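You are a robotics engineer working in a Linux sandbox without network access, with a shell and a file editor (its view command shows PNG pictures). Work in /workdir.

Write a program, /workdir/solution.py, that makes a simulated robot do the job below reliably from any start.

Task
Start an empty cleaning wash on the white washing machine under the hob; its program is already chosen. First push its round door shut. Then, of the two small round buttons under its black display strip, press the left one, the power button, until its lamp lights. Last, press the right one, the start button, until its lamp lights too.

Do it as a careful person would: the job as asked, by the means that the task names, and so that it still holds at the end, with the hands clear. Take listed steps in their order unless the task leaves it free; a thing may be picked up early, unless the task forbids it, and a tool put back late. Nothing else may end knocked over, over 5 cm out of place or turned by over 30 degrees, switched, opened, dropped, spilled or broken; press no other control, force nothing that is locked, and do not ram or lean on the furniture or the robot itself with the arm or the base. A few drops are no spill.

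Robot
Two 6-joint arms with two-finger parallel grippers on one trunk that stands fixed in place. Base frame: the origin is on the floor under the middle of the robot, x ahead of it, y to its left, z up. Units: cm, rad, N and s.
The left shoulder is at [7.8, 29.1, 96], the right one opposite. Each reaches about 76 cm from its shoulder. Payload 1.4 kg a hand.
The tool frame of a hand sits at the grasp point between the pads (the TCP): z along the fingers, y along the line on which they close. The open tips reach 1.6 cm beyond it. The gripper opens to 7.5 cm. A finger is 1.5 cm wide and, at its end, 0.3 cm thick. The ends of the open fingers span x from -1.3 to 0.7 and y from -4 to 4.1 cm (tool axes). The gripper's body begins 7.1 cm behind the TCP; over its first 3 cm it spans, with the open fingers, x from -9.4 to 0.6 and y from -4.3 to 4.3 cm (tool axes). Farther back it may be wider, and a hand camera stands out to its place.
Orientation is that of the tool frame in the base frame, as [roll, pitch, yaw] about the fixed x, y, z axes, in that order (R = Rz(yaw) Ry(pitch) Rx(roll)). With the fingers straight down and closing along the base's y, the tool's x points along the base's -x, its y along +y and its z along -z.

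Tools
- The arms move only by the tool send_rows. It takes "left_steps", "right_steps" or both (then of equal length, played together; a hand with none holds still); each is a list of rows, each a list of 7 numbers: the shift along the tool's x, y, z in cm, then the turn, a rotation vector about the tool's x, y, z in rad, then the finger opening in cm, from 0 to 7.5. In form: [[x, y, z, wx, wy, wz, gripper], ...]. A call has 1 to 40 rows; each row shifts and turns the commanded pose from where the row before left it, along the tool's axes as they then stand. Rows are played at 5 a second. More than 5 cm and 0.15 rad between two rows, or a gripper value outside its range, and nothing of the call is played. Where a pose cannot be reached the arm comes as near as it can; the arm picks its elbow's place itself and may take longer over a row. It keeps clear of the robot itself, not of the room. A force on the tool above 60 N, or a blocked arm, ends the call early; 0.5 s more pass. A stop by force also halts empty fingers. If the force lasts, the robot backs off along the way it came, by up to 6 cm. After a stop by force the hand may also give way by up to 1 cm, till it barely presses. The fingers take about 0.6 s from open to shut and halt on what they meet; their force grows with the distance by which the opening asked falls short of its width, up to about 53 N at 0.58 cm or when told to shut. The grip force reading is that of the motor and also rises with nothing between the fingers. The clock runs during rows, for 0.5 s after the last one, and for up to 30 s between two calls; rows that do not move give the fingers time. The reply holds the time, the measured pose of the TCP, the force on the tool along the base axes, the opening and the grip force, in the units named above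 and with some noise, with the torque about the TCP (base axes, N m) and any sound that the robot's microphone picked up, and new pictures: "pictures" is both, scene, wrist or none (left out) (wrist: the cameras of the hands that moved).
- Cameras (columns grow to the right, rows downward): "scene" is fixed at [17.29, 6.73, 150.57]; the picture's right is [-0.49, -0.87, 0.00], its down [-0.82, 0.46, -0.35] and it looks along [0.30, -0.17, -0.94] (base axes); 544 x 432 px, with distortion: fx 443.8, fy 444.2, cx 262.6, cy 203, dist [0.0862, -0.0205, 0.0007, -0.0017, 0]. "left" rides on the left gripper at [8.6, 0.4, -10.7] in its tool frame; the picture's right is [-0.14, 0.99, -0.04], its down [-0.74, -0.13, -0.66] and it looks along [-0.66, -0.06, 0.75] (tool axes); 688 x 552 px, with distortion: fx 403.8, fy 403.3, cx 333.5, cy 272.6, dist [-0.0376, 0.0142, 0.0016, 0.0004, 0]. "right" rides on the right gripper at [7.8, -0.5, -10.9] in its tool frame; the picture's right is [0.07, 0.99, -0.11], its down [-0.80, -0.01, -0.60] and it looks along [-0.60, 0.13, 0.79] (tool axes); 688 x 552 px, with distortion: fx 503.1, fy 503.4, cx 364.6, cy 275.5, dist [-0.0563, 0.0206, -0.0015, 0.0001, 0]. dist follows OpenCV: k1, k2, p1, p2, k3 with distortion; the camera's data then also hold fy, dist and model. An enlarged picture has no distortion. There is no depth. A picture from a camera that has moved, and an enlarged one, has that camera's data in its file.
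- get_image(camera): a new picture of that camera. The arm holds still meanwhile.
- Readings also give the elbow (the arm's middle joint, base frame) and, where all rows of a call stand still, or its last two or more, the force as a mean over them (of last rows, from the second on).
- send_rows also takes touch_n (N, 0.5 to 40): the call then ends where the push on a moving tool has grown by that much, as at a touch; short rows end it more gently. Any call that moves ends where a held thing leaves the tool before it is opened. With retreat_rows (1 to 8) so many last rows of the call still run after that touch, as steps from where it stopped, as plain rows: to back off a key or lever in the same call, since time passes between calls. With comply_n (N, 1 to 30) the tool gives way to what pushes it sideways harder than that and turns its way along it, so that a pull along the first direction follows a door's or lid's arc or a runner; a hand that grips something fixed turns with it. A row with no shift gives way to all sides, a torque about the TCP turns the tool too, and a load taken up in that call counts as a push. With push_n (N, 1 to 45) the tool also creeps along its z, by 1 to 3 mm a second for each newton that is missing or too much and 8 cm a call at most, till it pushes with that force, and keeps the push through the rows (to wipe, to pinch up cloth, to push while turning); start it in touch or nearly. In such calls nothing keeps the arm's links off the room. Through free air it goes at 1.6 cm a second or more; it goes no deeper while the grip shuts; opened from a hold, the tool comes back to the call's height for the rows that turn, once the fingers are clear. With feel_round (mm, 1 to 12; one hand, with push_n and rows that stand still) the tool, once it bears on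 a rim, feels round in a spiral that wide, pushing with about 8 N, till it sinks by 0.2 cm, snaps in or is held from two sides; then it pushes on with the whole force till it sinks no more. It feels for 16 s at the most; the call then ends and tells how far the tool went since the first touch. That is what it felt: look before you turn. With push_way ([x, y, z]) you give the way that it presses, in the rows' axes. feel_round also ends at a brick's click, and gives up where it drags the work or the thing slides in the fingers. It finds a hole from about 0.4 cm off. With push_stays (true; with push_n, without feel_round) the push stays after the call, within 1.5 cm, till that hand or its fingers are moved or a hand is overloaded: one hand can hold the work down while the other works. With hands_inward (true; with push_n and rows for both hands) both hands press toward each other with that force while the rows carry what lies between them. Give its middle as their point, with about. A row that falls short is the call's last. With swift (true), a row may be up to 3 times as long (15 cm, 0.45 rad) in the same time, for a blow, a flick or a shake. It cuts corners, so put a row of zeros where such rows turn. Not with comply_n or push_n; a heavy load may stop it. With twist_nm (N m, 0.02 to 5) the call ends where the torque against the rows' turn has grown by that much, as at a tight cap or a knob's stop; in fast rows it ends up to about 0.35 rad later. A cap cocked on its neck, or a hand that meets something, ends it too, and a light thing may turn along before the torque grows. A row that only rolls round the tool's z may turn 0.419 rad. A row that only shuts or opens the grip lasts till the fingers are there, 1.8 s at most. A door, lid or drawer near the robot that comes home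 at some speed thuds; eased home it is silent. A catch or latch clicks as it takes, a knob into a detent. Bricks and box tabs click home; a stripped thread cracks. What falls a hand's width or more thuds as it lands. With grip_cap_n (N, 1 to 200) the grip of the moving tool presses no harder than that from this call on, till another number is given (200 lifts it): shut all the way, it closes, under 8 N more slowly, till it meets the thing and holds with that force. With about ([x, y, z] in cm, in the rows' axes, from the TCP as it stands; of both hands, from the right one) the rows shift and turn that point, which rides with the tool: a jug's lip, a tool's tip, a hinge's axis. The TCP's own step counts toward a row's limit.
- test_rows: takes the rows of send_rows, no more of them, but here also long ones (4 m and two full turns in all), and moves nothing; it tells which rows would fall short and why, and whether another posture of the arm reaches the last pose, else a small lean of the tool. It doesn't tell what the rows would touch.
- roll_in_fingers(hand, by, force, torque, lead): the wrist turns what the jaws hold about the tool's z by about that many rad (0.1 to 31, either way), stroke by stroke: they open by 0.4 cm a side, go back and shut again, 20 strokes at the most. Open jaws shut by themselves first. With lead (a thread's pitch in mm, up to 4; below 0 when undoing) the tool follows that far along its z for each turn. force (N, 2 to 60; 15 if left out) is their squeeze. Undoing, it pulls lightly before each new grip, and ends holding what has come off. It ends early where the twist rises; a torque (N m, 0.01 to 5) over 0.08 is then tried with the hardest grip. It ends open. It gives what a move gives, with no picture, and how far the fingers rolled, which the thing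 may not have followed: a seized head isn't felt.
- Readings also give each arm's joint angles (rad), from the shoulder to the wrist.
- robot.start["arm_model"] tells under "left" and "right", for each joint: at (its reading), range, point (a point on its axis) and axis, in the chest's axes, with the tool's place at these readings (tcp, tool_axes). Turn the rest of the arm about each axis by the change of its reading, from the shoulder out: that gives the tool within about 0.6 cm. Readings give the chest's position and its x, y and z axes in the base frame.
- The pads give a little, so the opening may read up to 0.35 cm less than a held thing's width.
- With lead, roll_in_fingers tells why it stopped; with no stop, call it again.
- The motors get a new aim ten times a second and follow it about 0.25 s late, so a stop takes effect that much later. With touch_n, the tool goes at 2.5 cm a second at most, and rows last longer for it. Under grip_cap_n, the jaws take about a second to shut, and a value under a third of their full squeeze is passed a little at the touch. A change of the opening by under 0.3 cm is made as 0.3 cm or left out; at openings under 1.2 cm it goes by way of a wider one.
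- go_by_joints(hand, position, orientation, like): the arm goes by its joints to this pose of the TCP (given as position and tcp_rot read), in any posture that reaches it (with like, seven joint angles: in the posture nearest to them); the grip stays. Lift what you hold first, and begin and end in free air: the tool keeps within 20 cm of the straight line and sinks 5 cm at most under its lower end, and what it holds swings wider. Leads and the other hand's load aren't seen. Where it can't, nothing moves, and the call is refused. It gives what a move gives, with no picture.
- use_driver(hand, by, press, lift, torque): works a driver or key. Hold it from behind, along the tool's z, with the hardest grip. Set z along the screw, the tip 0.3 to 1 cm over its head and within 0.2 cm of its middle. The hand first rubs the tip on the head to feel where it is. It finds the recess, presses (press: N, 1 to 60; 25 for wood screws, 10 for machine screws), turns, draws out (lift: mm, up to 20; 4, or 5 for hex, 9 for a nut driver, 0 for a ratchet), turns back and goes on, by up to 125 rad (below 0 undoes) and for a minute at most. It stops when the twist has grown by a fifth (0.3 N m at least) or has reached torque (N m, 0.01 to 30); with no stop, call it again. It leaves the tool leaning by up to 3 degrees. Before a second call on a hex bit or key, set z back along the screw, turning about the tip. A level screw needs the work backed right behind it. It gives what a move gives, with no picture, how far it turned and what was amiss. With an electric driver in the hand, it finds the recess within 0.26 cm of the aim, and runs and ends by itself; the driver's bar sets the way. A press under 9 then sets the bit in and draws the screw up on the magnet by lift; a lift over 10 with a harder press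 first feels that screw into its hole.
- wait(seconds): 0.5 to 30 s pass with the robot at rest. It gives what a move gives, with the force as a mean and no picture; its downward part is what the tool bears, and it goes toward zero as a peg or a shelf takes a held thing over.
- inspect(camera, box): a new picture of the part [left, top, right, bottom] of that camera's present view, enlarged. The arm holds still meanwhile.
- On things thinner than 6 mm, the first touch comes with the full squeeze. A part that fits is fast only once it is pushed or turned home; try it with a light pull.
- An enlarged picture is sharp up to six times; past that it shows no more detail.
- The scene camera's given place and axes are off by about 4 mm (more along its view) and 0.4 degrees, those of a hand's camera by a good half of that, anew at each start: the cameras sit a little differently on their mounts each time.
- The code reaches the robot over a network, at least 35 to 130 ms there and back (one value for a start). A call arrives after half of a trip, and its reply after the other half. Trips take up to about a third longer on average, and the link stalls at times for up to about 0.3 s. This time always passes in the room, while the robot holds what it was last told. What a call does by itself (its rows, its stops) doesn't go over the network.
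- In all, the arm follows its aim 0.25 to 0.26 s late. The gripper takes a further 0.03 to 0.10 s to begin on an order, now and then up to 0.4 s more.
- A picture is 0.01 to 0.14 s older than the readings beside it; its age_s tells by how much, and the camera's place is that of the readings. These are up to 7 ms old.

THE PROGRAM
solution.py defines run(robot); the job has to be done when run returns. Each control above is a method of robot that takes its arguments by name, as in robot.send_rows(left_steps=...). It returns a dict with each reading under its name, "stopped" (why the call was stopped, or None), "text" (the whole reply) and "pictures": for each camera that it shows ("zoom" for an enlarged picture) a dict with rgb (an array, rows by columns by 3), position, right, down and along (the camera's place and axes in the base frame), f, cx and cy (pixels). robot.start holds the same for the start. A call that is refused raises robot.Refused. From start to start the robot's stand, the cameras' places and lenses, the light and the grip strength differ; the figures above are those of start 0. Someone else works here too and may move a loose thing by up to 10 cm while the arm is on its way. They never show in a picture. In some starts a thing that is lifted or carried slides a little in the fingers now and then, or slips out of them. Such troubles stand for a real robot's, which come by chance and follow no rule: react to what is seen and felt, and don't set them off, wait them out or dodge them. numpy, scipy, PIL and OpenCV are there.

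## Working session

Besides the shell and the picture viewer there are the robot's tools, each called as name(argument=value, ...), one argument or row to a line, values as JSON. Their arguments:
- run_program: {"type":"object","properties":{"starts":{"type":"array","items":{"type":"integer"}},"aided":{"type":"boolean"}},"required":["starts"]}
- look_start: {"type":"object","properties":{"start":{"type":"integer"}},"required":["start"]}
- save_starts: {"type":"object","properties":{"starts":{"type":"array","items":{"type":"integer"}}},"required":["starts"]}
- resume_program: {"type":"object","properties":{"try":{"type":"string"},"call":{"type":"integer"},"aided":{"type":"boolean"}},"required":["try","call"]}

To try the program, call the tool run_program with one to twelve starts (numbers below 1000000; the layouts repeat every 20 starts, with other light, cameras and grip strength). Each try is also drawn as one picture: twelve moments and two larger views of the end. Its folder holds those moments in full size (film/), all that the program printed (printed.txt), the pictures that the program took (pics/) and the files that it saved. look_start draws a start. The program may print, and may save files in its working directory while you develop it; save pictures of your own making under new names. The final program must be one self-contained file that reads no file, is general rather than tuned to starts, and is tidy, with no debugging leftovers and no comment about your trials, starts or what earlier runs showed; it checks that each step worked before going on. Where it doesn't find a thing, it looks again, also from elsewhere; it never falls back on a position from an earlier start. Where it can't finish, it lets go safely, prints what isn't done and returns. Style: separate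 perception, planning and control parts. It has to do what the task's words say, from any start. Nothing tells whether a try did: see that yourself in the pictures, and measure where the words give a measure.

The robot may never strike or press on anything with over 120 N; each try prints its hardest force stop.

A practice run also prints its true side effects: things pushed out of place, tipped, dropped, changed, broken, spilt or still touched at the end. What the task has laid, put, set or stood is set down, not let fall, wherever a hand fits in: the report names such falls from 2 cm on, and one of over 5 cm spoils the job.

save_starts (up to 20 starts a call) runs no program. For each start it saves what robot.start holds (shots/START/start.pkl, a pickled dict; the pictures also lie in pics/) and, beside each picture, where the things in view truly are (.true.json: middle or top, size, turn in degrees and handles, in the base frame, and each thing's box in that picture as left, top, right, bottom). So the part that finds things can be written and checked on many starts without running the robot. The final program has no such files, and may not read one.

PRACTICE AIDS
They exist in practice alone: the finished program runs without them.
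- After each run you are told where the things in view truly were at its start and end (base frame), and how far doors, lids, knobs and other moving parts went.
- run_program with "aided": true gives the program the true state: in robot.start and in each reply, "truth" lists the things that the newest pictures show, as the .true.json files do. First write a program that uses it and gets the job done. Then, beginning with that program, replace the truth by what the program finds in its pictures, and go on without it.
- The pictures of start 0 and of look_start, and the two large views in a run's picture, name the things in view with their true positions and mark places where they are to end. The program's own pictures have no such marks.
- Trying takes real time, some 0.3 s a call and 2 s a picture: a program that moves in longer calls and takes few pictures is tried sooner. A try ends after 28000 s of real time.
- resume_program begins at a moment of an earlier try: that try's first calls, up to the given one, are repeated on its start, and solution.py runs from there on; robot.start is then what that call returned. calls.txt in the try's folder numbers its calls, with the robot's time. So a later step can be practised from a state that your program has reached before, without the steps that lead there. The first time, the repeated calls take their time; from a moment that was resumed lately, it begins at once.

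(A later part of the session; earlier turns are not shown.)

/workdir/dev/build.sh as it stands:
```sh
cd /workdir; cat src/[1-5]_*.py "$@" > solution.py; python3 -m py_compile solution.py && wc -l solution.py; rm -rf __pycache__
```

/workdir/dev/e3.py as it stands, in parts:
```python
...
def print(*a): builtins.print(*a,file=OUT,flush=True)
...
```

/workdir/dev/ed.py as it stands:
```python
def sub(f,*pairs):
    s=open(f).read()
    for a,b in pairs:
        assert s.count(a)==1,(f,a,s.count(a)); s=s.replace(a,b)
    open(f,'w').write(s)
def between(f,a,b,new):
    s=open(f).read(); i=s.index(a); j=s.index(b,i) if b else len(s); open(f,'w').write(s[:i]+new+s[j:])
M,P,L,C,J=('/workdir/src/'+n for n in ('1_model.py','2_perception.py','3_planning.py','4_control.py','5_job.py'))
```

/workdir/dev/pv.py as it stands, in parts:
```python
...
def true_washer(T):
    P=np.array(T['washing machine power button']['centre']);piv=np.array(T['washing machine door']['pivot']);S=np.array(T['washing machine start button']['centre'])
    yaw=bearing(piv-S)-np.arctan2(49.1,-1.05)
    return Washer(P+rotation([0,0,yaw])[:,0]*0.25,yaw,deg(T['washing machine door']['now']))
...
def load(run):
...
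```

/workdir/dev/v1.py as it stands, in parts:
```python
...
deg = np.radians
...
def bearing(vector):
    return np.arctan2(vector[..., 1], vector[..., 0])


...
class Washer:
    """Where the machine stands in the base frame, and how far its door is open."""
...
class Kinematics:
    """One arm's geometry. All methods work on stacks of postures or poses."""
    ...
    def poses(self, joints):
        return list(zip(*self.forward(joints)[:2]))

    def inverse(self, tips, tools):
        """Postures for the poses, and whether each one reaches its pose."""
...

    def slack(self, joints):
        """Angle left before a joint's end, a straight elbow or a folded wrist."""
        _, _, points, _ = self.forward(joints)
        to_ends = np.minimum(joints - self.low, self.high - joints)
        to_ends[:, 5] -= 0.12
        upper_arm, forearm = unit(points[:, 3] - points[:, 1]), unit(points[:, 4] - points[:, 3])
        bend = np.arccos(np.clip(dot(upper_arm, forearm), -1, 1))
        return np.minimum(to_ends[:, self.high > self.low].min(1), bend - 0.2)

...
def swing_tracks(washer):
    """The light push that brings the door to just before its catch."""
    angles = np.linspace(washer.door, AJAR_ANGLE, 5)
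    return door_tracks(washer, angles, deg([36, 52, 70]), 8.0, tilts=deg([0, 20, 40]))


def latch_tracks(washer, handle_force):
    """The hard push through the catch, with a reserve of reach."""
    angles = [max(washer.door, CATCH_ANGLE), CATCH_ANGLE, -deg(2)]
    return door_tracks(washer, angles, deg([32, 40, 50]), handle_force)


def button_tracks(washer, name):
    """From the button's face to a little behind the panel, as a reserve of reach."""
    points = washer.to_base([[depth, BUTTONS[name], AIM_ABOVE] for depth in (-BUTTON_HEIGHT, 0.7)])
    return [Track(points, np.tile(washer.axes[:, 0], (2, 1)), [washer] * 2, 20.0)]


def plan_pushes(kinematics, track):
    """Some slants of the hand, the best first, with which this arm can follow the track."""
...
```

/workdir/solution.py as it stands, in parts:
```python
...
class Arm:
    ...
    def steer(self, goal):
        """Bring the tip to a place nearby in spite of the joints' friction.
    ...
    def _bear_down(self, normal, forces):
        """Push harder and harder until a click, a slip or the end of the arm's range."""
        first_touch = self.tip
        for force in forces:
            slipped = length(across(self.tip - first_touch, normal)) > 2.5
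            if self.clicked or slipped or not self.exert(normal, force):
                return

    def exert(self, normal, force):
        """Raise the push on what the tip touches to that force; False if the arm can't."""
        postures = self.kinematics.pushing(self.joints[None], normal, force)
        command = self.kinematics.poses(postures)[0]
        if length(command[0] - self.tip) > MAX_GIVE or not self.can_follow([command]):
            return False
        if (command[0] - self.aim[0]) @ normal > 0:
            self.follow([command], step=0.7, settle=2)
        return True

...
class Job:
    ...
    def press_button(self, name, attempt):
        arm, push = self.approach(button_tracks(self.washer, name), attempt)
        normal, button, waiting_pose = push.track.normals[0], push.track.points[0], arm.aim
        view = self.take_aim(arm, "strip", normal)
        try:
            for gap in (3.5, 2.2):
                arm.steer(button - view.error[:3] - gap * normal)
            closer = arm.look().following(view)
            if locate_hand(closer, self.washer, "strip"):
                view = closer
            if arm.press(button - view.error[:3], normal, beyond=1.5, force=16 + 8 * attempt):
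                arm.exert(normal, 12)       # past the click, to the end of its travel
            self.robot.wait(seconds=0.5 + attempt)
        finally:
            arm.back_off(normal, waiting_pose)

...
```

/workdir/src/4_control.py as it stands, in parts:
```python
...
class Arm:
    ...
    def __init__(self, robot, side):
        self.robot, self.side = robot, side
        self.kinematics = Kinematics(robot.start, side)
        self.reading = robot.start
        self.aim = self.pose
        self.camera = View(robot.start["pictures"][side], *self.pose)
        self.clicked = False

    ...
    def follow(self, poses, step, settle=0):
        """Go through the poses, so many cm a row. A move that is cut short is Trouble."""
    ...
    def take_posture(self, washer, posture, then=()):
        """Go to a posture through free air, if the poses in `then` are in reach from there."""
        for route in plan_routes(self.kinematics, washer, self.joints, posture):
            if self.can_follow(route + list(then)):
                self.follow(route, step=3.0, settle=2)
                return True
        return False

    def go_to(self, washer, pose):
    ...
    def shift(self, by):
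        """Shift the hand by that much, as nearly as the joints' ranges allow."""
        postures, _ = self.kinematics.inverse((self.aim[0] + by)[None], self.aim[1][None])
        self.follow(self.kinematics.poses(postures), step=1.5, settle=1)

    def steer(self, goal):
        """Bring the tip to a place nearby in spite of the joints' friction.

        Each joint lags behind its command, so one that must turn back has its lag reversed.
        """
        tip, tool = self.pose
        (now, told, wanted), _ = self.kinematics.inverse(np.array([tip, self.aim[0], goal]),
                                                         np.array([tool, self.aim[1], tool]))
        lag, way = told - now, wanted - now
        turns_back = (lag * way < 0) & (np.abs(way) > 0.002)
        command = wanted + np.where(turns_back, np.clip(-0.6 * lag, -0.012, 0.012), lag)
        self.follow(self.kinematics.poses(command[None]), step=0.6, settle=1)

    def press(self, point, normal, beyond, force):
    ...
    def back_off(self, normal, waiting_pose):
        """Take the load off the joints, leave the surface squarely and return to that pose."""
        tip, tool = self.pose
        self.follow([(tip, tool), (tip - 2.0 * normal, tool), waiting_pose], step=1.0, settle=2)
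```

```bash
cd /workdir && cat dev/plans.py; cat > dev/plans2.py <<'E'
import pickle,json,glob,numpy as np
exec(''.join(open(f).read() for f in sorted(glob.glob('src/[1-5]_*.py'))))
for n in range(20):
    s=pickle.load(open(f'shots/{n}/start.pkl','rb')); T={t['name']:t for t in json.load(open(f'shots/{n}/pics/000_scene.true.json'))['things']}
    b=T['washing machine power button']; W=Washer(np.array(b['centre'])+0.2*np.array(b['axis']),bearing(np.array(b['axis'])),deg(30)); o=f'{n:2d}'
    for name,tr in (('swing',swing_tracks(W)),('latch',latch_tracks(replace(W,door=deg(4.5)),42)),('pow',button_tracks(W,'power')),('start',button_tracks(W,'start'))):
        o+=' |'+name
        for side in ('left','right'):
            K=Kinematics(s,side); P=sorted([p for t in tr for p in plan_pushes(K,t)],key=lambda p:p.cost)
            o+=f' {side[0]} {P[0].cost:.2f}/{K.slack(P[0].postures).min():.2f}' if P else f' {side[0]} ---------'
    print(o)
E
python3 dev/plans2.py
```

```text
from pv import *
st=pickle.load(open('shots/0/start.pkl','rb')); K={s:Kinematics(st,s) for s in('left','right')}
Q={s:k.inverse(*[x[None] for x in rest_pose(s)])[0][0] for s,k in K.items()}; cam={s:View(st['pictures'][s],*hand(st,s)) for s in K}
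rng=np.random.default_rng(int(sys.argv[1]))
for i in range(30):
    lay=2 if i%4==0 else rng.integers(20); T=true_washer(truth(lay)); y=deg(rng.uniform(-7,7))
    W=Washer(rotation([0,0,y])@T.origin+rng.uniform(-1,1,3)*[4,4,1.5],T.yaw+y,deg(30)); o=[]
    for n,tr,w in(('swing',swing_tracks(W),W),('latch',latch_tracks(replace(W,door=deg(5)),42),replace(W,door=deg(5))),('pw',button_tracks(replace(W,door=0),'power'),replace(W,door=0)),('st',button_tracks(replace(W,door=0),'start'),replace(W,door=0))):
        c=[]
        for s,k in K.items():
            P=sorted((p for t in tr for p in plan_pushes(k,t)),key=lambda p:p.cost); p=next((p for p in P if plan_routes(k,w,Q[s],p.postures[0])),None); c.append('%.1f'%p.cost if p else '---')
        o.append(n+' '+'/'.join(c))
    print(lay,W.origin.round(),round(np.degrees(W.yaw)),*o,'rest room',[round(float(np.minimum(*clearance(K[s],W,Q[s][None]))[0]),1) for s in K],[len(survey_looks(K[s],Q[s],cam[s],W,0)) for s in K])
 0 |swing l 0.50/0.22 r 1.62/0.27 |latch l --------- r 2.58/0.19 |pow l 0.64/0.34 r 1.06/0.26 |start l 0.64/0.34 r 0.93/0.22
 1 |swing l 0.74/0.18 r 1.48/0.37 |latch l --------- r 2.44/0.18 |pow l 0.65/0.21 r 1.02/0.24 |start l 0.66/0.27 r 0.92/0.19
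 2 |swing l 1.35/0.26 r 0.96/0.18 |latch l 2.61/0.22 r 2.21/0.24 |pow l 0.89/0.24 r 0.72/0.23 |start l 0.75/0.38 r 1.10/0.28
 3 |swing l 0.98/0.28 r 1.47/0.20 |latch l --------- r 2.79/0.11 |pow l 0.90/0.22 r 1.23/0.22 |start l 0.89/0.29 r 1.11/0.22
 4 |swing l 0.94/0.20 r 1.38/0.28 |latch l --------- r 2.44/0.23 |pow l 0.90/0.28 r 1.00/0.20 |start l 0.67/0.22 r 1.02/0.22
 5 |swing l 0.98/0.30 r 1.39/0.25 |latch l --------- r 2.57/0.18 |pow l 0.90/0.26 r 1.13/0.19 |start l 0.71/0.19 r 1.09/0.25
 6 |swing l 0.50/0.21 r 1.51/0.24 |latch l --------- r 2.53/0.21 |pow l 0.65/0.31 r 1.08/0.19 |start l 0.65/0.32 r 1.00/0.22
 7 |swing l 0.80/0.21 r 1.56/0.29 |latch l --------- r 2.96/0.08 |pow l 0.89/0.28 r 1.27/0.24 |start l 0.87/0.16 r 1.23/0.27
 8 |swing l 0.65/0.25 r 1.22/0.29 |latch l --------- r 2.35/0.17 |pow l 0.64/0.35 r 1.03/0.28 |start l 0.66/0.40 r 0.98/0.20
 9 |swing l 0.57/0.18 r 1.24/0.26 |latch l --------- r 2.36/0.18 |pow l 0.63/0.37 r 0.97/0.22 |start l 0.64/0.43 r 0.94/0.18
10 |swing l 0.65/0.24 r 1.49/0.18 |latch l 2.90/0.06 r 2.61/0.17 |pow l 0.64/0.27 r 1.14/0.19 |start l 0.65/0.30 r 1.10/0.26
11 |swing l 0.58/0.20 r 1.36/0.30 |latch l 2.75/0.11 r 2.75/0.14 |pow l 0.64/0.33 r 1.21/0.23 |start l 0.64/0.34 r 1.09/0.22
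12 |swing l 0.82/0.21 r 1.36/0.26 |latch l --------- r 2.43/0.23 |pow l 0.74/0.18 r 0.98/0.21 |start l 0.67/0.27 r 1.00/0.17
13 |swing l 0.97/0.26 r 1.75/0.21 |latch l --------- r 3.05/0.16 |pow l 1.14/0.15 r 1.23/0.21 |start l 0.95/0.19 r 1.22/0.19
14 |swing l 0.80/0.22 r 1.45/0.21 |latch l --------- r 3.39/0.10 |pow l 0.89/0.29 r 1.35/0.24 |start l 0.77/0.18 r 1.26/0.21
15 |swing l 0.81/0.23 r 1.43/0.23 |latch l --------- r 3.19/0.05 |pow l 0.90/0.27 r 1.23/0.20 |start l 0.80/0.18 r 1.24/0.24
16 |swing l 0.79/0.20 r 1.36/0.26 |latch l --------- r 2.42/0.22 |pow l 0.65/0.22 r 0.97/0.22 |start l 0.67/0.30 r 0.94/0.18
17 |swing l 0.81/0.24 r 1.78/0.27 |latch l --------- r 2.88/0.17 |pow l 0.91/0.22 r 1.24/0.24 |start l 0.91/0.24 r 1.16/0.21
18 |swing l 0.81/0.24 r 1.40/0.21 |latch l --------- r 3.44/0.12 |pow l 0.90/0.29 r 1.32/0.23 |start l 0.95/0.18 r 1.24/0.21
19 |swing l 0.81/0.24 r 1.43/0.24 |latch l --------- r 3.10/0.15 |pow l 0.90/0.28 r 1.23/0.22 |start l 0.73/0.19 r 1.24/0.25
```

```bash
cd /workdir && sed -e "s|{K.slack(P\[0\].postures).min():.2f}|{K.slack(P[0].postures).round(2)}|" -e "s|for name,tr in (.*):|for name,tr in (('latch',latch_tracks(replace(W,door=deg(4.5)),42)),):|" dev/plans2.py > dev/plans3.py && python3 dev/plans3.py; grep -h "locate_hand latch" runs/01[5-6]_*/out.txt runs/021_*/out.txt | cut -c1-120
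```

```text
 0 |latch l --------- r 2.58/[0.2  0.21 0.21 0.21 0.19]
 1 |latch l --------- r 2.44/[0.18 0.26 0.28 0.26 0.19]
 2 |latch l 2.61/[0.22 0.32 0.31 0.26 0.35] r 2.21/[0.33 0.28 0.27 0.24 0.32]
 3 |latch l --------- r 2.79/[0.11 0.2  0.25 0.13 0.13]
 4 |latch l --------- r 2.44/[0.24 0.33 0.33 0.28 0.23]
 5 |latch l --------- r 2.57/[0.2  0.29 0.34 0.24 0.18]
 6 |latch l --------- r 2.53/[0.25 0.27 0.26 0.24 0.21]
 7 |latch l --------- r 2.96/[0.08 0.17 0.21 0.17 0.08]
 8 |latch l --------- r 2.35/[0.17 0.26 0.31 0.28 0.22]
 9 |latch l --------- r 2.36/[0.18 0.26 0.31 0.31 0.22]
10 |latch l 2.90/[0.06 0.21 0.18 0.07 0.17] r 2.61/[0.21 0.29 0.34 0.3  0.17]
11 |latch l 2.75/[0.14 0.25 0.22 0.11 0.14] r 2.75/[0.18 0.26 0.31 0.23 0.14]
12 |latch l --------- r 2.43/[0.25 0.34 0.33 0.27 0.23]
13 |latch l --------- r 3.05/[0.29 0.31 0.3  0.26 0.16]
14 |latch l --------- r 3.39/[0.29 0.36 0.29 0.15 0.1 ]
15 |latch l --------- r 3.19/[0.13 0.2  0.24 0.18 0.05]
16 |latch l --------- r 2.42/[0.26 0.34 0.33 0.27 0.22]
17 |latch l --------- r 2.88/[0.21 0.19 0.18 0.17 0.18]
18 |latch l --------- r 3.44/[0.36 0.42 0.33 0.18 0.12]
19 |latch l --------- r 3.10/[0.32 0.35 0.28 0.17 0.15]
* locate_hand latch_door True [ 0.9   0.82 -1.21  3.17  1.64 -0.94] 1.0
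* locate_hand latch_door True [ 1.75 -0.31 -1.24 -1.28  2.54  0.71] 1.0
* locate_hand latch_door True [ 0.09  0.47 -0.56  1.91 -1.19 -0.17] 1.0
* locate_hand latch_door True [-0.5   0.22  0.34  3.54 -1.19  0.56] 1.0
* locate_hand latch_door True [-0.19 -1.17  0.48 -3.58  0.64 -1.64] 1.0
* locate_hand latch_door True [ 0.04 -0.72  1.    1.31 -2.12  0.06] 1.0
* locate_hand latch_door True [ 0.31 -1.27 -0.09 -2.27  0.68 -1.29] 1.0
* locate_hand latch_door True [ 0.87 -0.96  0.25  0.36  0.87  0.35] 1.0
* locate_hand latch_door True [-0.53 -1.56  0.92 -1.42 -1.13 -1.89] 1.0
* locate_hand latch_door True [ 0.21  0.15 -0.28  2.36 -0.76  0.05] 1.0
* locate_hand latch_door True [-0.59 -0.18  0.22 -5.59  0.7  -1.73] 1.0
* locate_hand latch_door True [-0.28 -0.13  0.65  3.53 -1.43 -0.12] 1.0
* locate_hand latch_door True [ 0.54 -0.7  -0.46 -4.47  3.13 -0.92] 1.0
* locate_hand latch_door True [-0.26 -0.9   0.63 -0.74 -1.13 -0.63] 1.0
* locate_hand latch_door True [-0.53 -0.13 -0.01 -5.13  1.18 -1.33] 1.0
* locate_hand latch_door True [ 0.01 -0.83  0.56 -0.45 -0.95 -0.84] 1.0
* locate_hand latch_door True [-0.19 -0.43 -0.11 -1.13 -0.38  0.29] 1.0
* locate_hand latch_door True [-1.97  1.34  2.73 -3.12 -3.53  1.12] 1.0
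* locate_hand latch_door True [ 0.88 -0.48  0.08  0.22  0.9   0.26] 1.0
* locate_hand latch_door True [-0.89 -1.18  1.23 -1.2  -0.99 -1.84] 1.0
```

```bash
cd /workdir && python3 - <<'E'
import sys; sys.path.insert(0,'dev')
from ed import *
sub(L,('''    def slack(self, joints):
''','''    def within_range(self, poses):
        """The poses, as nearly as the joints' ranges allow."""
        return self.poses(self.inverse(*map(np.array, zip(*poses)))[0])

    def slack(self, joints):
'''))
sub(C,('''        self.aim = self.pose
        self.camera =''','''        self.aim, self.aim_is_known = self.pose, True
        self.camera ='''),
('''                self.aim = self.pose
                raise''','''                self.aim, self.aim_is_known = self.pose, bool(self.reading["stopped"])
                raise'''),
('''                self.follow(route, step=3.0, settle=2)
''','''                self.follow(route, step=3.0, settle=2)
                if not self.aim_is_known:       # in free air the hand is about where it was told
                    self.aim, self.aim_is_known = self.pose, True
'''),
('''        """Shift the hand by that much, as nearly as the joints' ranges allow."""
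        postures, _ = self.kinematics.inverse((self.aim[0] + by)[None], self.aim[1][None])
        self.follow(self.kinematics.poses(postures), step=1.5, settle=1)
''','''        tip, tool = self.aim
        self.follow(self.kinematics.within_range([(tip + by, tool)]), step=1.5, settle=1)
'''),
('''        self.follow(self.kinematics.poses(command[None]), step=0.6, settle=1)
''','''        command = np.clip(command, self.kinematics.low, self.kinematics.high)
        self.follow(self.kinematics.poses(command[None]), step=0.6, settle=1)
'''),
('''        self.follow([(tip, tool), (tip - 2.0 * normal, tool), waiting_pose], step=1.0, settle=2)
''','''        way = [(tip - gap * normal, tool) for gap in (0.0, 0.9, 1.8)] + [waiting_pose]
        self.follow(self.kinematics.within_range(way), step=1.0, settle=2)
'''))
E
sh dev/build.sh dev/spy.py; grep -rh "stopped in\|force on" runs/0*/calls.txt runs/0*/printed.txt runs/*/out.txt 2>/dev/null | cut -c1-300 | sort | uniq | head
```

```text
1143 solution.py
Attempt broken off: stopped in row 4 (right hand): the arm was blocked (hand on something outside); the commanded pose is now the measured one.
F30 left 36.0 tip [ -4.4  10.2 -12. ] lag [ -6.3   6.5 -24.5] rot [-7. 33. 12.] F [-27.  -5.  14.] ['stops so far: 1', 'stopped in row 7 (left hand): the arm was blocked (hand on something outside); the commanded pose is now the measured one', 1.9, -0.0, -0.0]
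F30 right 27.8 tip [-0.6 -5.   2.2] lag [-1.8  2.4 22.2] rot [-18.  24.  38.] F [ 0. -1.  0.] ['stops so far: 1, the hardest at 64 N', 'stopped in row 2 (right hand): the force on the tool passed its limit at 64 N (the readings are from after the stop); the commanded pose is now the measured one', 3
F33 left 37.2 tip [ -4.2   2.5 -18.2] lag [ -7.6  -3.3 -25.3] rot [-6. 41. -8.] F [-11.  -1.   8.] ['left hand out of reach, approached as far as the arm can: row 3 (row 3: joint 4 at its end (1 is at the shoulder); short by 0.5 cm and 0.017 rad)', 'heard: click', 'stops so far: 1', 'stopped in row 
_bear_down right 92.5 [ -4.71  -0.92 -22.57] F [-1.  0.  2.]  stopped in row 4 (right hand): the arm was blocked (hand on something outside); the commanded pose is now the measured one [-0.0, -0.0, -0.0]
```

run_program(
  starts=[51,71,54,55],
  aided=true,
)

```text
start 51: the program ran to its end; ended at 169 s after 91 calls; force stops 0; side effects: none; picture: runs/022_start51/film.png
truly, at the start (base frame, cm): washing machine door middle [59.5, -1.9, 44.4], turned to 30.0 degrees (shut 0.0, open 130.0); washing machine power button middle [53.6, -22.3, 76.2], slid to -0.0 (shut 0.0, open 0.2); washing machine start button middle [45.5, -29.0, 76.2], slid to -0.0 (shut 0.0, open 0.2); quilted pot grip middle [55.5, -39.4, 93.1]; microwave door middle [37.8, -58.3, 105.7], turned to 0.0 degrees (shut 0.0, open 95.0); gas hob front left knob middle [64.7, -36.0, 93.2], turned to 0.0 degrees (shut 0.0, open 160.0); seaside fridge magnet middle [34.6, -47.3, 66.2], turned -141.0 degrees; washing machine program dial middle [65.1, -11.9, 77.8], turned to 90.0 degrees (shut 0.0, open 315.0)
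truly, at the end (base frame, cm): washing machine door middle [65.0, -13.0, 44.4], turned to 0.0 degrees (shut 0.0, open 130.0); washing machine power button middle [53.6, -22.3, 76.2], slid to -0.0 (shut 0.0, open 0.2); washing machine start button middle [45.5, -29.0, 76.2], slid to -0.0 (shut 0.0, open 0.2); quilted pot grip middle [55.5, -39.4, 93.1]; microwave door middle [37.8, -58.3, 105.7], turned to 0.0 degrees (shut 0.0, open 95.0); gas hob front left knob middle [64.7, -36.0, 93.2], turned to 0.0 degrees (shut 0.0, open 160.0)
truly, parts that move: washing machine door turns from 0 (shut) to 130 (open) degrees: 30 at the start, -0 to 30 on the way, 0 at the end; washing machine power button slides from 0 (shut) to 2 (open) mm: -0 at the start, -0 to 2 on the way, -0 at the end; washing machine start button slides from 0 (shut) to 2 (open) mm: -0 at the start, -0 to 1.6 on the way, -0 at the end; microwave door turns from 0 (shut) to 95 (open) degrees: 0 at the start, 0 to 0 on the way, 0 at the end; gas hob front left knob turns from 0 (shut) to 160 (open) degrees: 0 at the start, 0 to 0 on the way, 0 at the end; washing machine program dial turns from 0 (shut) to 315 (open) degrees: 90 at the start, 90 to 90 on the way, 90 at the end; washing machine soap drawer slides from 0 (shut) to 200 (open) mm: 0 at the start, 0 to 0 on the way, 0 at the end; washing machine drum turns from 0 (shut) to 120 (open) degrees: 0 at the start, 0 to 0 on the way, 0 at the end
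The door is shut, the power lamp is lit and the display is counting down.

start 71: the program ran to its end; ended at 167 s after 97 calls; force stops 0; side effects: none; picture: runs/022_start71/film.png
truly, at the start (base frame, cm): washing machine door middle [59.5, -1.9, 44.4], turned to 30.0 degrees (shut 0.0, open 130.0); washing machine power button middle [53.6, -22.3, 76.2], slid to -0.0 (shut 0.0, open 0.2); washing machine start button middle [45.5, -29.0, 76.2], slid to -0.0 (shut 0.0, open 0.2); quilted pot grip middle [55.5, -39.4, 93.1]; gas hob front left knob middle [64.7, -36.0, 93.2], turned to 0.0 degrees (shut 0.0, open 160.0); seaside fridge magnet middle [34.6, -47.3, 66.2], turned -141.0 degrees
truly, at the end (base frame, cm): washing machine door middle [65.0, -13.0, 44.4], turned to 0.0 degrees (shut 0.0, open 130.0); washing machine power button middle [53.6, -22.3, 76.2], slid to -0.0 (shut 0.0, open 0.2); washing machine start button middle [45.5, -29.0, 76.2], slid to -0.0 (shut 0.0, open 0.2); quilted pot grip middle [55.5, -39.4, 93.1]; microwave door middle [37.8, -58.3, 105.7], turned to 0.0 degrees (shut 0.0, open 95.0); gas hob front left knob middle [64.7, -36.0, 93.2], turned to 0.0 degrees (shut 0.0, open 160.0)
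truly, parts that move: washing machine door turns from 0 (shut) to 130 (open) degrees: 30 at the start, -0 to 30 on the way, 0 at the end; washing machine power button slides from 0 (shut) to 2 (open) mm: -0 at the start, -0 to 1.9 on the way, -0 at the end; washing machine start button slides from 0 (shut) to 2 (open) mm: -0 at the start, -0 to 0.9 on the way, -0 at the end; gas hob front left knob turns from 0 (shut) to 160 (open) degrees: 0 at the start, 0 to 0 on the way, 0 at the end; microwave door turns from 0 (shut) to 95 (open) degrees: 0 at the start, 0 to 0 on the way, 0 at the end; washing machine program dial turns from 0 (shut) to 315 (open) degrees: 90 at the start, 90 to 90 on the way, 90 at the end; washing machine soap drawer slides from 0 (shut) to 200 (open) mm: 0 at the start, 0 to 0 on the way, 0 at the end; washing machine drum turns from 0 (shut) to 120 (open) degrees: 0 at the start, 0 to 0 on the way, 0 at the end
The door is shut, the power lamp is lit and the display is counting down.

start 54: the program ran to its end; ended at 170 s after 99 calls; force stops 0; side effects: none; picture: runs/022_start54/film.png
truly, at the start (base frame, cm): washing machine door middle [54.4, 0.2, 44.7], turned to 30.0 degrees (shut 0.0, open 130.0); washing machine power button middle [48.4, -20.2, 76.6], slid to -0.0 (shut 0.0, open 0.2); washing machine start button middle [40.2, -26.8, 76.6], slid to -0.0 (shut 0.0, open 0.2); microwave door middle [32.4, -56.2, 106.0], turned to 0.0 degrees (shut 0.0, open 95.0); seaside fridge magnet middle [29.3, -45.1, 66.5], turned -141.0 degrees; washing machine program dial middle [59.9, -9.8, 78.2], turned to 90.0 degrees (shut 0.0, open 315.0)
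truly, at the end (base frame, cm): washing machine door middle [59.8, -10.9, 44.7], turned to 0.0 degrees (shut 0.0, open 130.0); washing machine power button middle [48.4, -20.2, 76.6], slid to -0.0 (shut 0.0, open 0.2); washing machine start button middle [40.2, -26.8, 76.6], slid to -0.0 (shut 0.0, open 0.2); quilted pot grip middle [50.2, -37.3, 93.4]; microwave door middle [32.4, -56.2, 106.0], turned to 0.0 degrees (shut 0.0, open 95.0); gas hob front left knob middle [59.5, -33.9, 93.5], turned to 0.0 degrees (shut 0.0, open 160.0); gas hob back left knob middle [67.0, -43.2, 93.5], turned to 0.0 degrees (shut 0.0, open 160.0); seaside fridge magnet middle [29.3, -45.1, 66.5], turned -141.0 degrees; washing machine program dial middle [59.9, -9.8, 78.2], turned to 90.0 degrees (shut 0.0, open 315.0)
truly, parts that move: washing machine door turns from 0 (shut) to 130 (open) degrees: 30 at the start, 0 to 30 on the way, 0 at the end; washing machine power button slides from 0 (shut) to 2 (open) mm: -0 at the start, -0 to 1.8 on the way, -0 at the end; washing machine start button slides from 0 (shut) to 2 (open) mm: -0 at the start, -0 to 2 on the way, -0 at the end; microwave door turns from 0 (shut) to 95 (open) degrees: 0 at the start, 0 to 0 on the way, 0 at the end; washing machine program dial turns from 0 (shut) to 315 (open) degrees: 90 at the start, 90 to 90 on the way, 90 at the end; gas hob front left knob turns from 0 (shut) to 160 (open) degrees: 0 at the start, 0 to 0 on the way, 0 at the end; gas hob back left knob turns from 0 (shut) to 160 (open) degrees: 0 at the start, 0 to 0 on the way, 0 at the end; washing machine soap drawer slides from 0 (shut) to 200 (open) mm: 0 at the start, 0 to 0 on the way, 0 at the end
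The door is shut, the power lamp is lit and the display is counting down.

start 55: the program ran to its end; ended at 168 s after 102 calls; force stops 0; side effects: none; picture: runs/022_start55/film.png
truly, at the start (base frame, cm): washing machine door middle [54.0, 1.0, 43.6], turned to 30.0 degrees (shut 0.0, open 130.0); washing machine power button middle [48.9, -19.7, 75.4], slid to -0.0 (shut 0.0, open 0.2); washing machine start button middle [41.0, -26.6, 75.4], slid to -0.0 (shut 0.0, open 0.2); quilted pot grip middle [51.4, -36.7, 92.3]; gas hob front left knob middle [60.5, -32.9, 92.4], turned to 0.0 degrees (shut 0.0, open 160.0); microwave door middle [34.5, -56.3, 104.9], turned to 0.0 degrees (shut 0.0, open 95.0); seaside fridge magnet middle [30.9, -45.3, 65.4], turned -138.0 degrees; washing machine program dial middle [59.9, -8.8, 77.0], turned to 90.0 degrees (shut 0.0, open 315.0); small saucepan middle [71.5, -21.6, 100.8], turned 152.0 degrees
truly, at the end (base frame, cm): washing machine door middle [59.9, -9.8, 43.6], turned to 0.0 degrees (shut 0.0, open 130.0); washing machine power button middle [48.9, -19.7, 75.4], slid to -0.0 (shut 0.0, open 0.2); washing machine start button middle [41.0, -26.6, 75.4], slid to -0.0 (shut 0.0, open 0.2); quilted pot grip middle [51.4, -36.7, 92.3]; microwave door middle [34.5, -56.3, 104.9], turned to 0.0 degrees (shut 0.0, open 95.0); gas hob front left knob middle [60.5, -32.9, 92.4], turned to 0.0 degrees (shut 0.0, open 160.0); gas hob back left knob middle [68.5, -41.8, 92.4], turned to 0.0 degrees (shut 0.0, open 160.0)
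truly, parts that move: washing machine door turns from 0 (shut) to 130 (open) degrees: 30 at the start, 0 to 30 on the way, 0 at the end; washing machine power button slides from 0 (shut) to 2 (open) mm: -0 at the start, -0 to 2 on the way, -0 at the end; washing machine start button slides from 0 (shut) to 2 (open) mm: -0 at the start, -0 to 2 on the way, -0 at the end; gas hob front left knob turns from 0 (shut) to 160 (open) degrees: 0 at the start, 0 to 0 on the way, 0 at the end; microwave door turns from 0 (shut) to 95 (open) degrees: 0 at the start, 0 to 0 on the way, 0 at the end; washing machine program dial turns from 0 (shut) to 315 (open) degrees: 90 at the start, 90 to 90 on the way, 90 at the end; gas hob back left knob turns from 0 (shut) to 160 (open) degrees: 0 at the start, 0 to 0 on the way, 0 at the end; washing machine soap drawer slides from 0 (shut) to 200 (open) mm: 0 at the start, 0 to 0 on the way, 0 at the end
The door is shut, the power lamp is lit and the display is counting down.
```

```bash
cd /workdir && for d in runs/022_*; do echo $d; grep -B1 -A2 -E "pressed" $d/out.txt | cut -c1-140; grep -E "lamp_is|digits_d|False|test:" $d/out.txt; done
```

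```text
runs/022_start51
_touch left 78.2 [ -3.65   2.04 -18.47] F [-7.  2. -4.] click  [0.7, -0.0, -0.0]
* pressed latch_door left True off [ 0.05 -0.92  1.13] give 8.2 [-7.  2. -4.]
latch_door left 83.0 [-14.4    3.39 -18.46] F [ 3.  2. -6.]   [-0.0, -0.0, -0.0]
survey left 90.9 [-43.12   7.61  26.56] F [ 1.  0. -1.]   [-0.0, -0.0, -0.0]
--
_touch left 119.9 [ 1.83  0.39 -2.25] F [-14.  -1.   6.] click  [-0.0, 0.2, -0.0]
* pressed press_button_power left True off [ 0.21 -0.07  0.06] give 1.0 [-14.  -1.   6.]
press_button_power left 122.0 [ 1.88  0.3  -2.16] F [-6.  0. -0.]   [-0.0, 0.2, -0.0]
press_button_power left 126.7 [-6.71  0.13 -0.62] F [ 4.  0. -6.]   [-0.0, -0.0, -0.0]
--
_touch left 147.8 [ 1.74 -9.62 -2.21] F [-7. -0.  3.] click  [0.0, -0.0, 0.14]
* pressed press_button_start left True off [ 0.26 -0.02 -0.02] give 0.9 [-7. -0.  3.]
press_button_start left 149.9 [ 1.78 -9.54 -2.11] F [-1. -1. -2.]   [0.0, -0.0, 0.16]
press_button_start left 154.5 [ -6.7  -10.17  -0.83] F [ 5.  0. -5.]   [0.0, -0.0, -0.0]
* lamp_is_lit True 1.55 0.408
* digits_differ True 0.0957
runs/022_start54
_bear_down right 83.0 [ -4.24  -1.19 -22.04] F [-13.   3.  -0.] click  [0.1, -0.0, -0.0]
* pressed latch_door right True off [ 2.21 -0.3  -0.12] give 7.4 [-13.   3.   0.]
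latch_door right 87.4 [-13.51  -1.3  -22.08] F [ 1. -1. -3.]   [0.0, -0.0, -0.0]
survey right 95.0 [-15.91 -14.21  25.84] F [-1.  1. -2.]   [0.0, -0.0, -0.0]
--
_touch left 121.7 [-0.38 -0.25  1.94] F [-6.  0.  4.] click  [0.0, 0.08, -0.0]
* pressed press_button_power left True off [ 0.11  0.05 -0.03] give 0.7 [-6.  0.  4.]
press_button_power left 123.9 [-0.23 -0.14  2.08] F [-7.  0.  2.]   [0.0, 0.18, -0.0]
press_button_power left 128.0 [-6.7  -0.07 -0.78] F [ 3. -0. -4.]   [0.0, -0.0, -0.0]
--
_touch left 149.0 [ -0.19 -10.64   2.05] F [-5.  1.  3.] click  [0.0, -0.0, 0.11]
* pressed press_button_start left True off [ 0.26  0.02 -0.  ] give 0.7 [-5.  1.  3.]
press_button_start left 150.9 [ -0.   -10.46   2.16] F [-11.   0.   4.]   [0.0, -0.0, 0.2]
press_button_start left 155.1 [ -6.62 -10.21  -0.77] F [ 3.  0. -3.]   [0.0, -0.0, -0.0]
* lamp_is_lit True 1.67 0.406
* digits_differ True 0.0927
runs/022_start55
_bear_down right 83.6 [ -4.37  -2.11 -21.64] F [-20.   2.   0.] click  [0.0, -0.0, -0.0]
* pressed latch_door right True off [ 2.45 -0.94 -0.24] give 9.2 [-19.   2.   0.]
latch_door right 88.2 [-13.06  -1.38 -22.06] F [ 2. -0. -3.]   [-0.0, -0.0, -0.0]
survey right 96.1 [-16.19 -14.4   27.45] F [-0. -0. -2.]   [-0.0, -0.0, -0.0]
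--
_touch left 122.2 [-0.07  0.78  0.65] F [-5. -1.  4.] click  [-0.0, 0.16, -0.0]
* pressed press_button_power left True off [-0.05  0.01  0.  ] give 0.7 [-5. -1.  4.]
press_button_power left 124.5 [0.08 0.76 0.77] F [-10.   0.   2.]   [-0.0, 0.2, -0.0]
press_button_power left 128.7 [-6.66  0.08 -0.93] F [ 4.  0. -5.]   [-0.0, -0.0, -0.0]
--
_touch left 148.7 [ 0.27 -9.7   0.76] F [-6.  1.  4.] click  [0.0, -0.0, 0.14]
* pressed press_button_start left True off [0.02 0.05 0.03] give 0.7 [-6.  1.  4.]
press_button_start left 150.8 [ 0.42 -9.55  0.86] F [-6. -1.  1.]   [0.0, -0.0, 0.2]
press_button_start left 155.2 [ -6.72 -10.36  -0.84] F [ 3.  0. -4.]   [0.0, -0.0, -0.0]
* lamp_is_lit True 1.46 0.427
* digits_differ True 0.0823
runs/022_start71
_bear_down right 84.0 [ -5.6   -4.   -20.08] F [-19.   3.  -1.] click  [0.3, -0.0, -0.0]
* pressed latch_door right True off [ 1.8  -0.79 -0.63] give 8.0 [-17.   3.  -1.]
latch_door right 88.2 [-12.11  -0.74 -21.15] F [ 0. -2.  3.]   [-0.0, -0.0, -0.0]
survey right 96.1 [-20.9  -18.32  27.48] F [-1.  2.  1.]   [-0.0, -0.0, -0.0]
--
_touch left 121.6 [ 1.1   0.1  -1.29] F [-8. -0.  4.] click  [-0.0, 0.11, -0.0]
* pressed press_button_power left True off [-0.51 -0.04  0.03] give 0.9 [-8. -0.  4.]
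press_button_power left 123.8 [ 1.23  0.04 -1.17] F [-6. -0.  0.]   [-0.0, 0.19, -0.0]
press_button_power left 128.1 [-6.81 -0.09 -0.73] F [ 5. -0. -5.]   [-0.0, -0.0, -0.0]
--
_touch left 146.1 [ 1.04 -9.99 -1.2 ] F [-5.  1.  3.] click  [0.0, -0.0, 0.08]
* pressed press_button_start left True off [-0.44 -0.03 -0.  ] give 0.8 [-5.  1.  3.]
press_button_start left 148.0 [ 1.1  -9.92 -1.12] F [-2. -1. -3.]   [0.0, -0.0, 0.09]
press_button_start left 152.2 [ -6.8  -10.26  -0.83] F [ 5.  0. -5.]   [0.0, -0.0, -0.0]
* lamp_is_lit True 1.41 0.44
* digits_differ True 0.0832
```

```bash
cd /workdir && python3 - <<'E'
import sys; sys.path.insert(0,'dev')
from ed import *
sub(C,('not self.exert(','not self._exert('),('def exert(','def _exert('))
sub(J,('''                arm.exert(normal, 12)       # past the click, to the end of its travel
''','''                arm.steer(arm.tip + 0.25 * normal)      # past the click, to press it home
'''))
E
sh dev/build.sh; awk 'length>100' solution.py; cp solution.py dev/v2.py
```

```text
1092 solution.py
```

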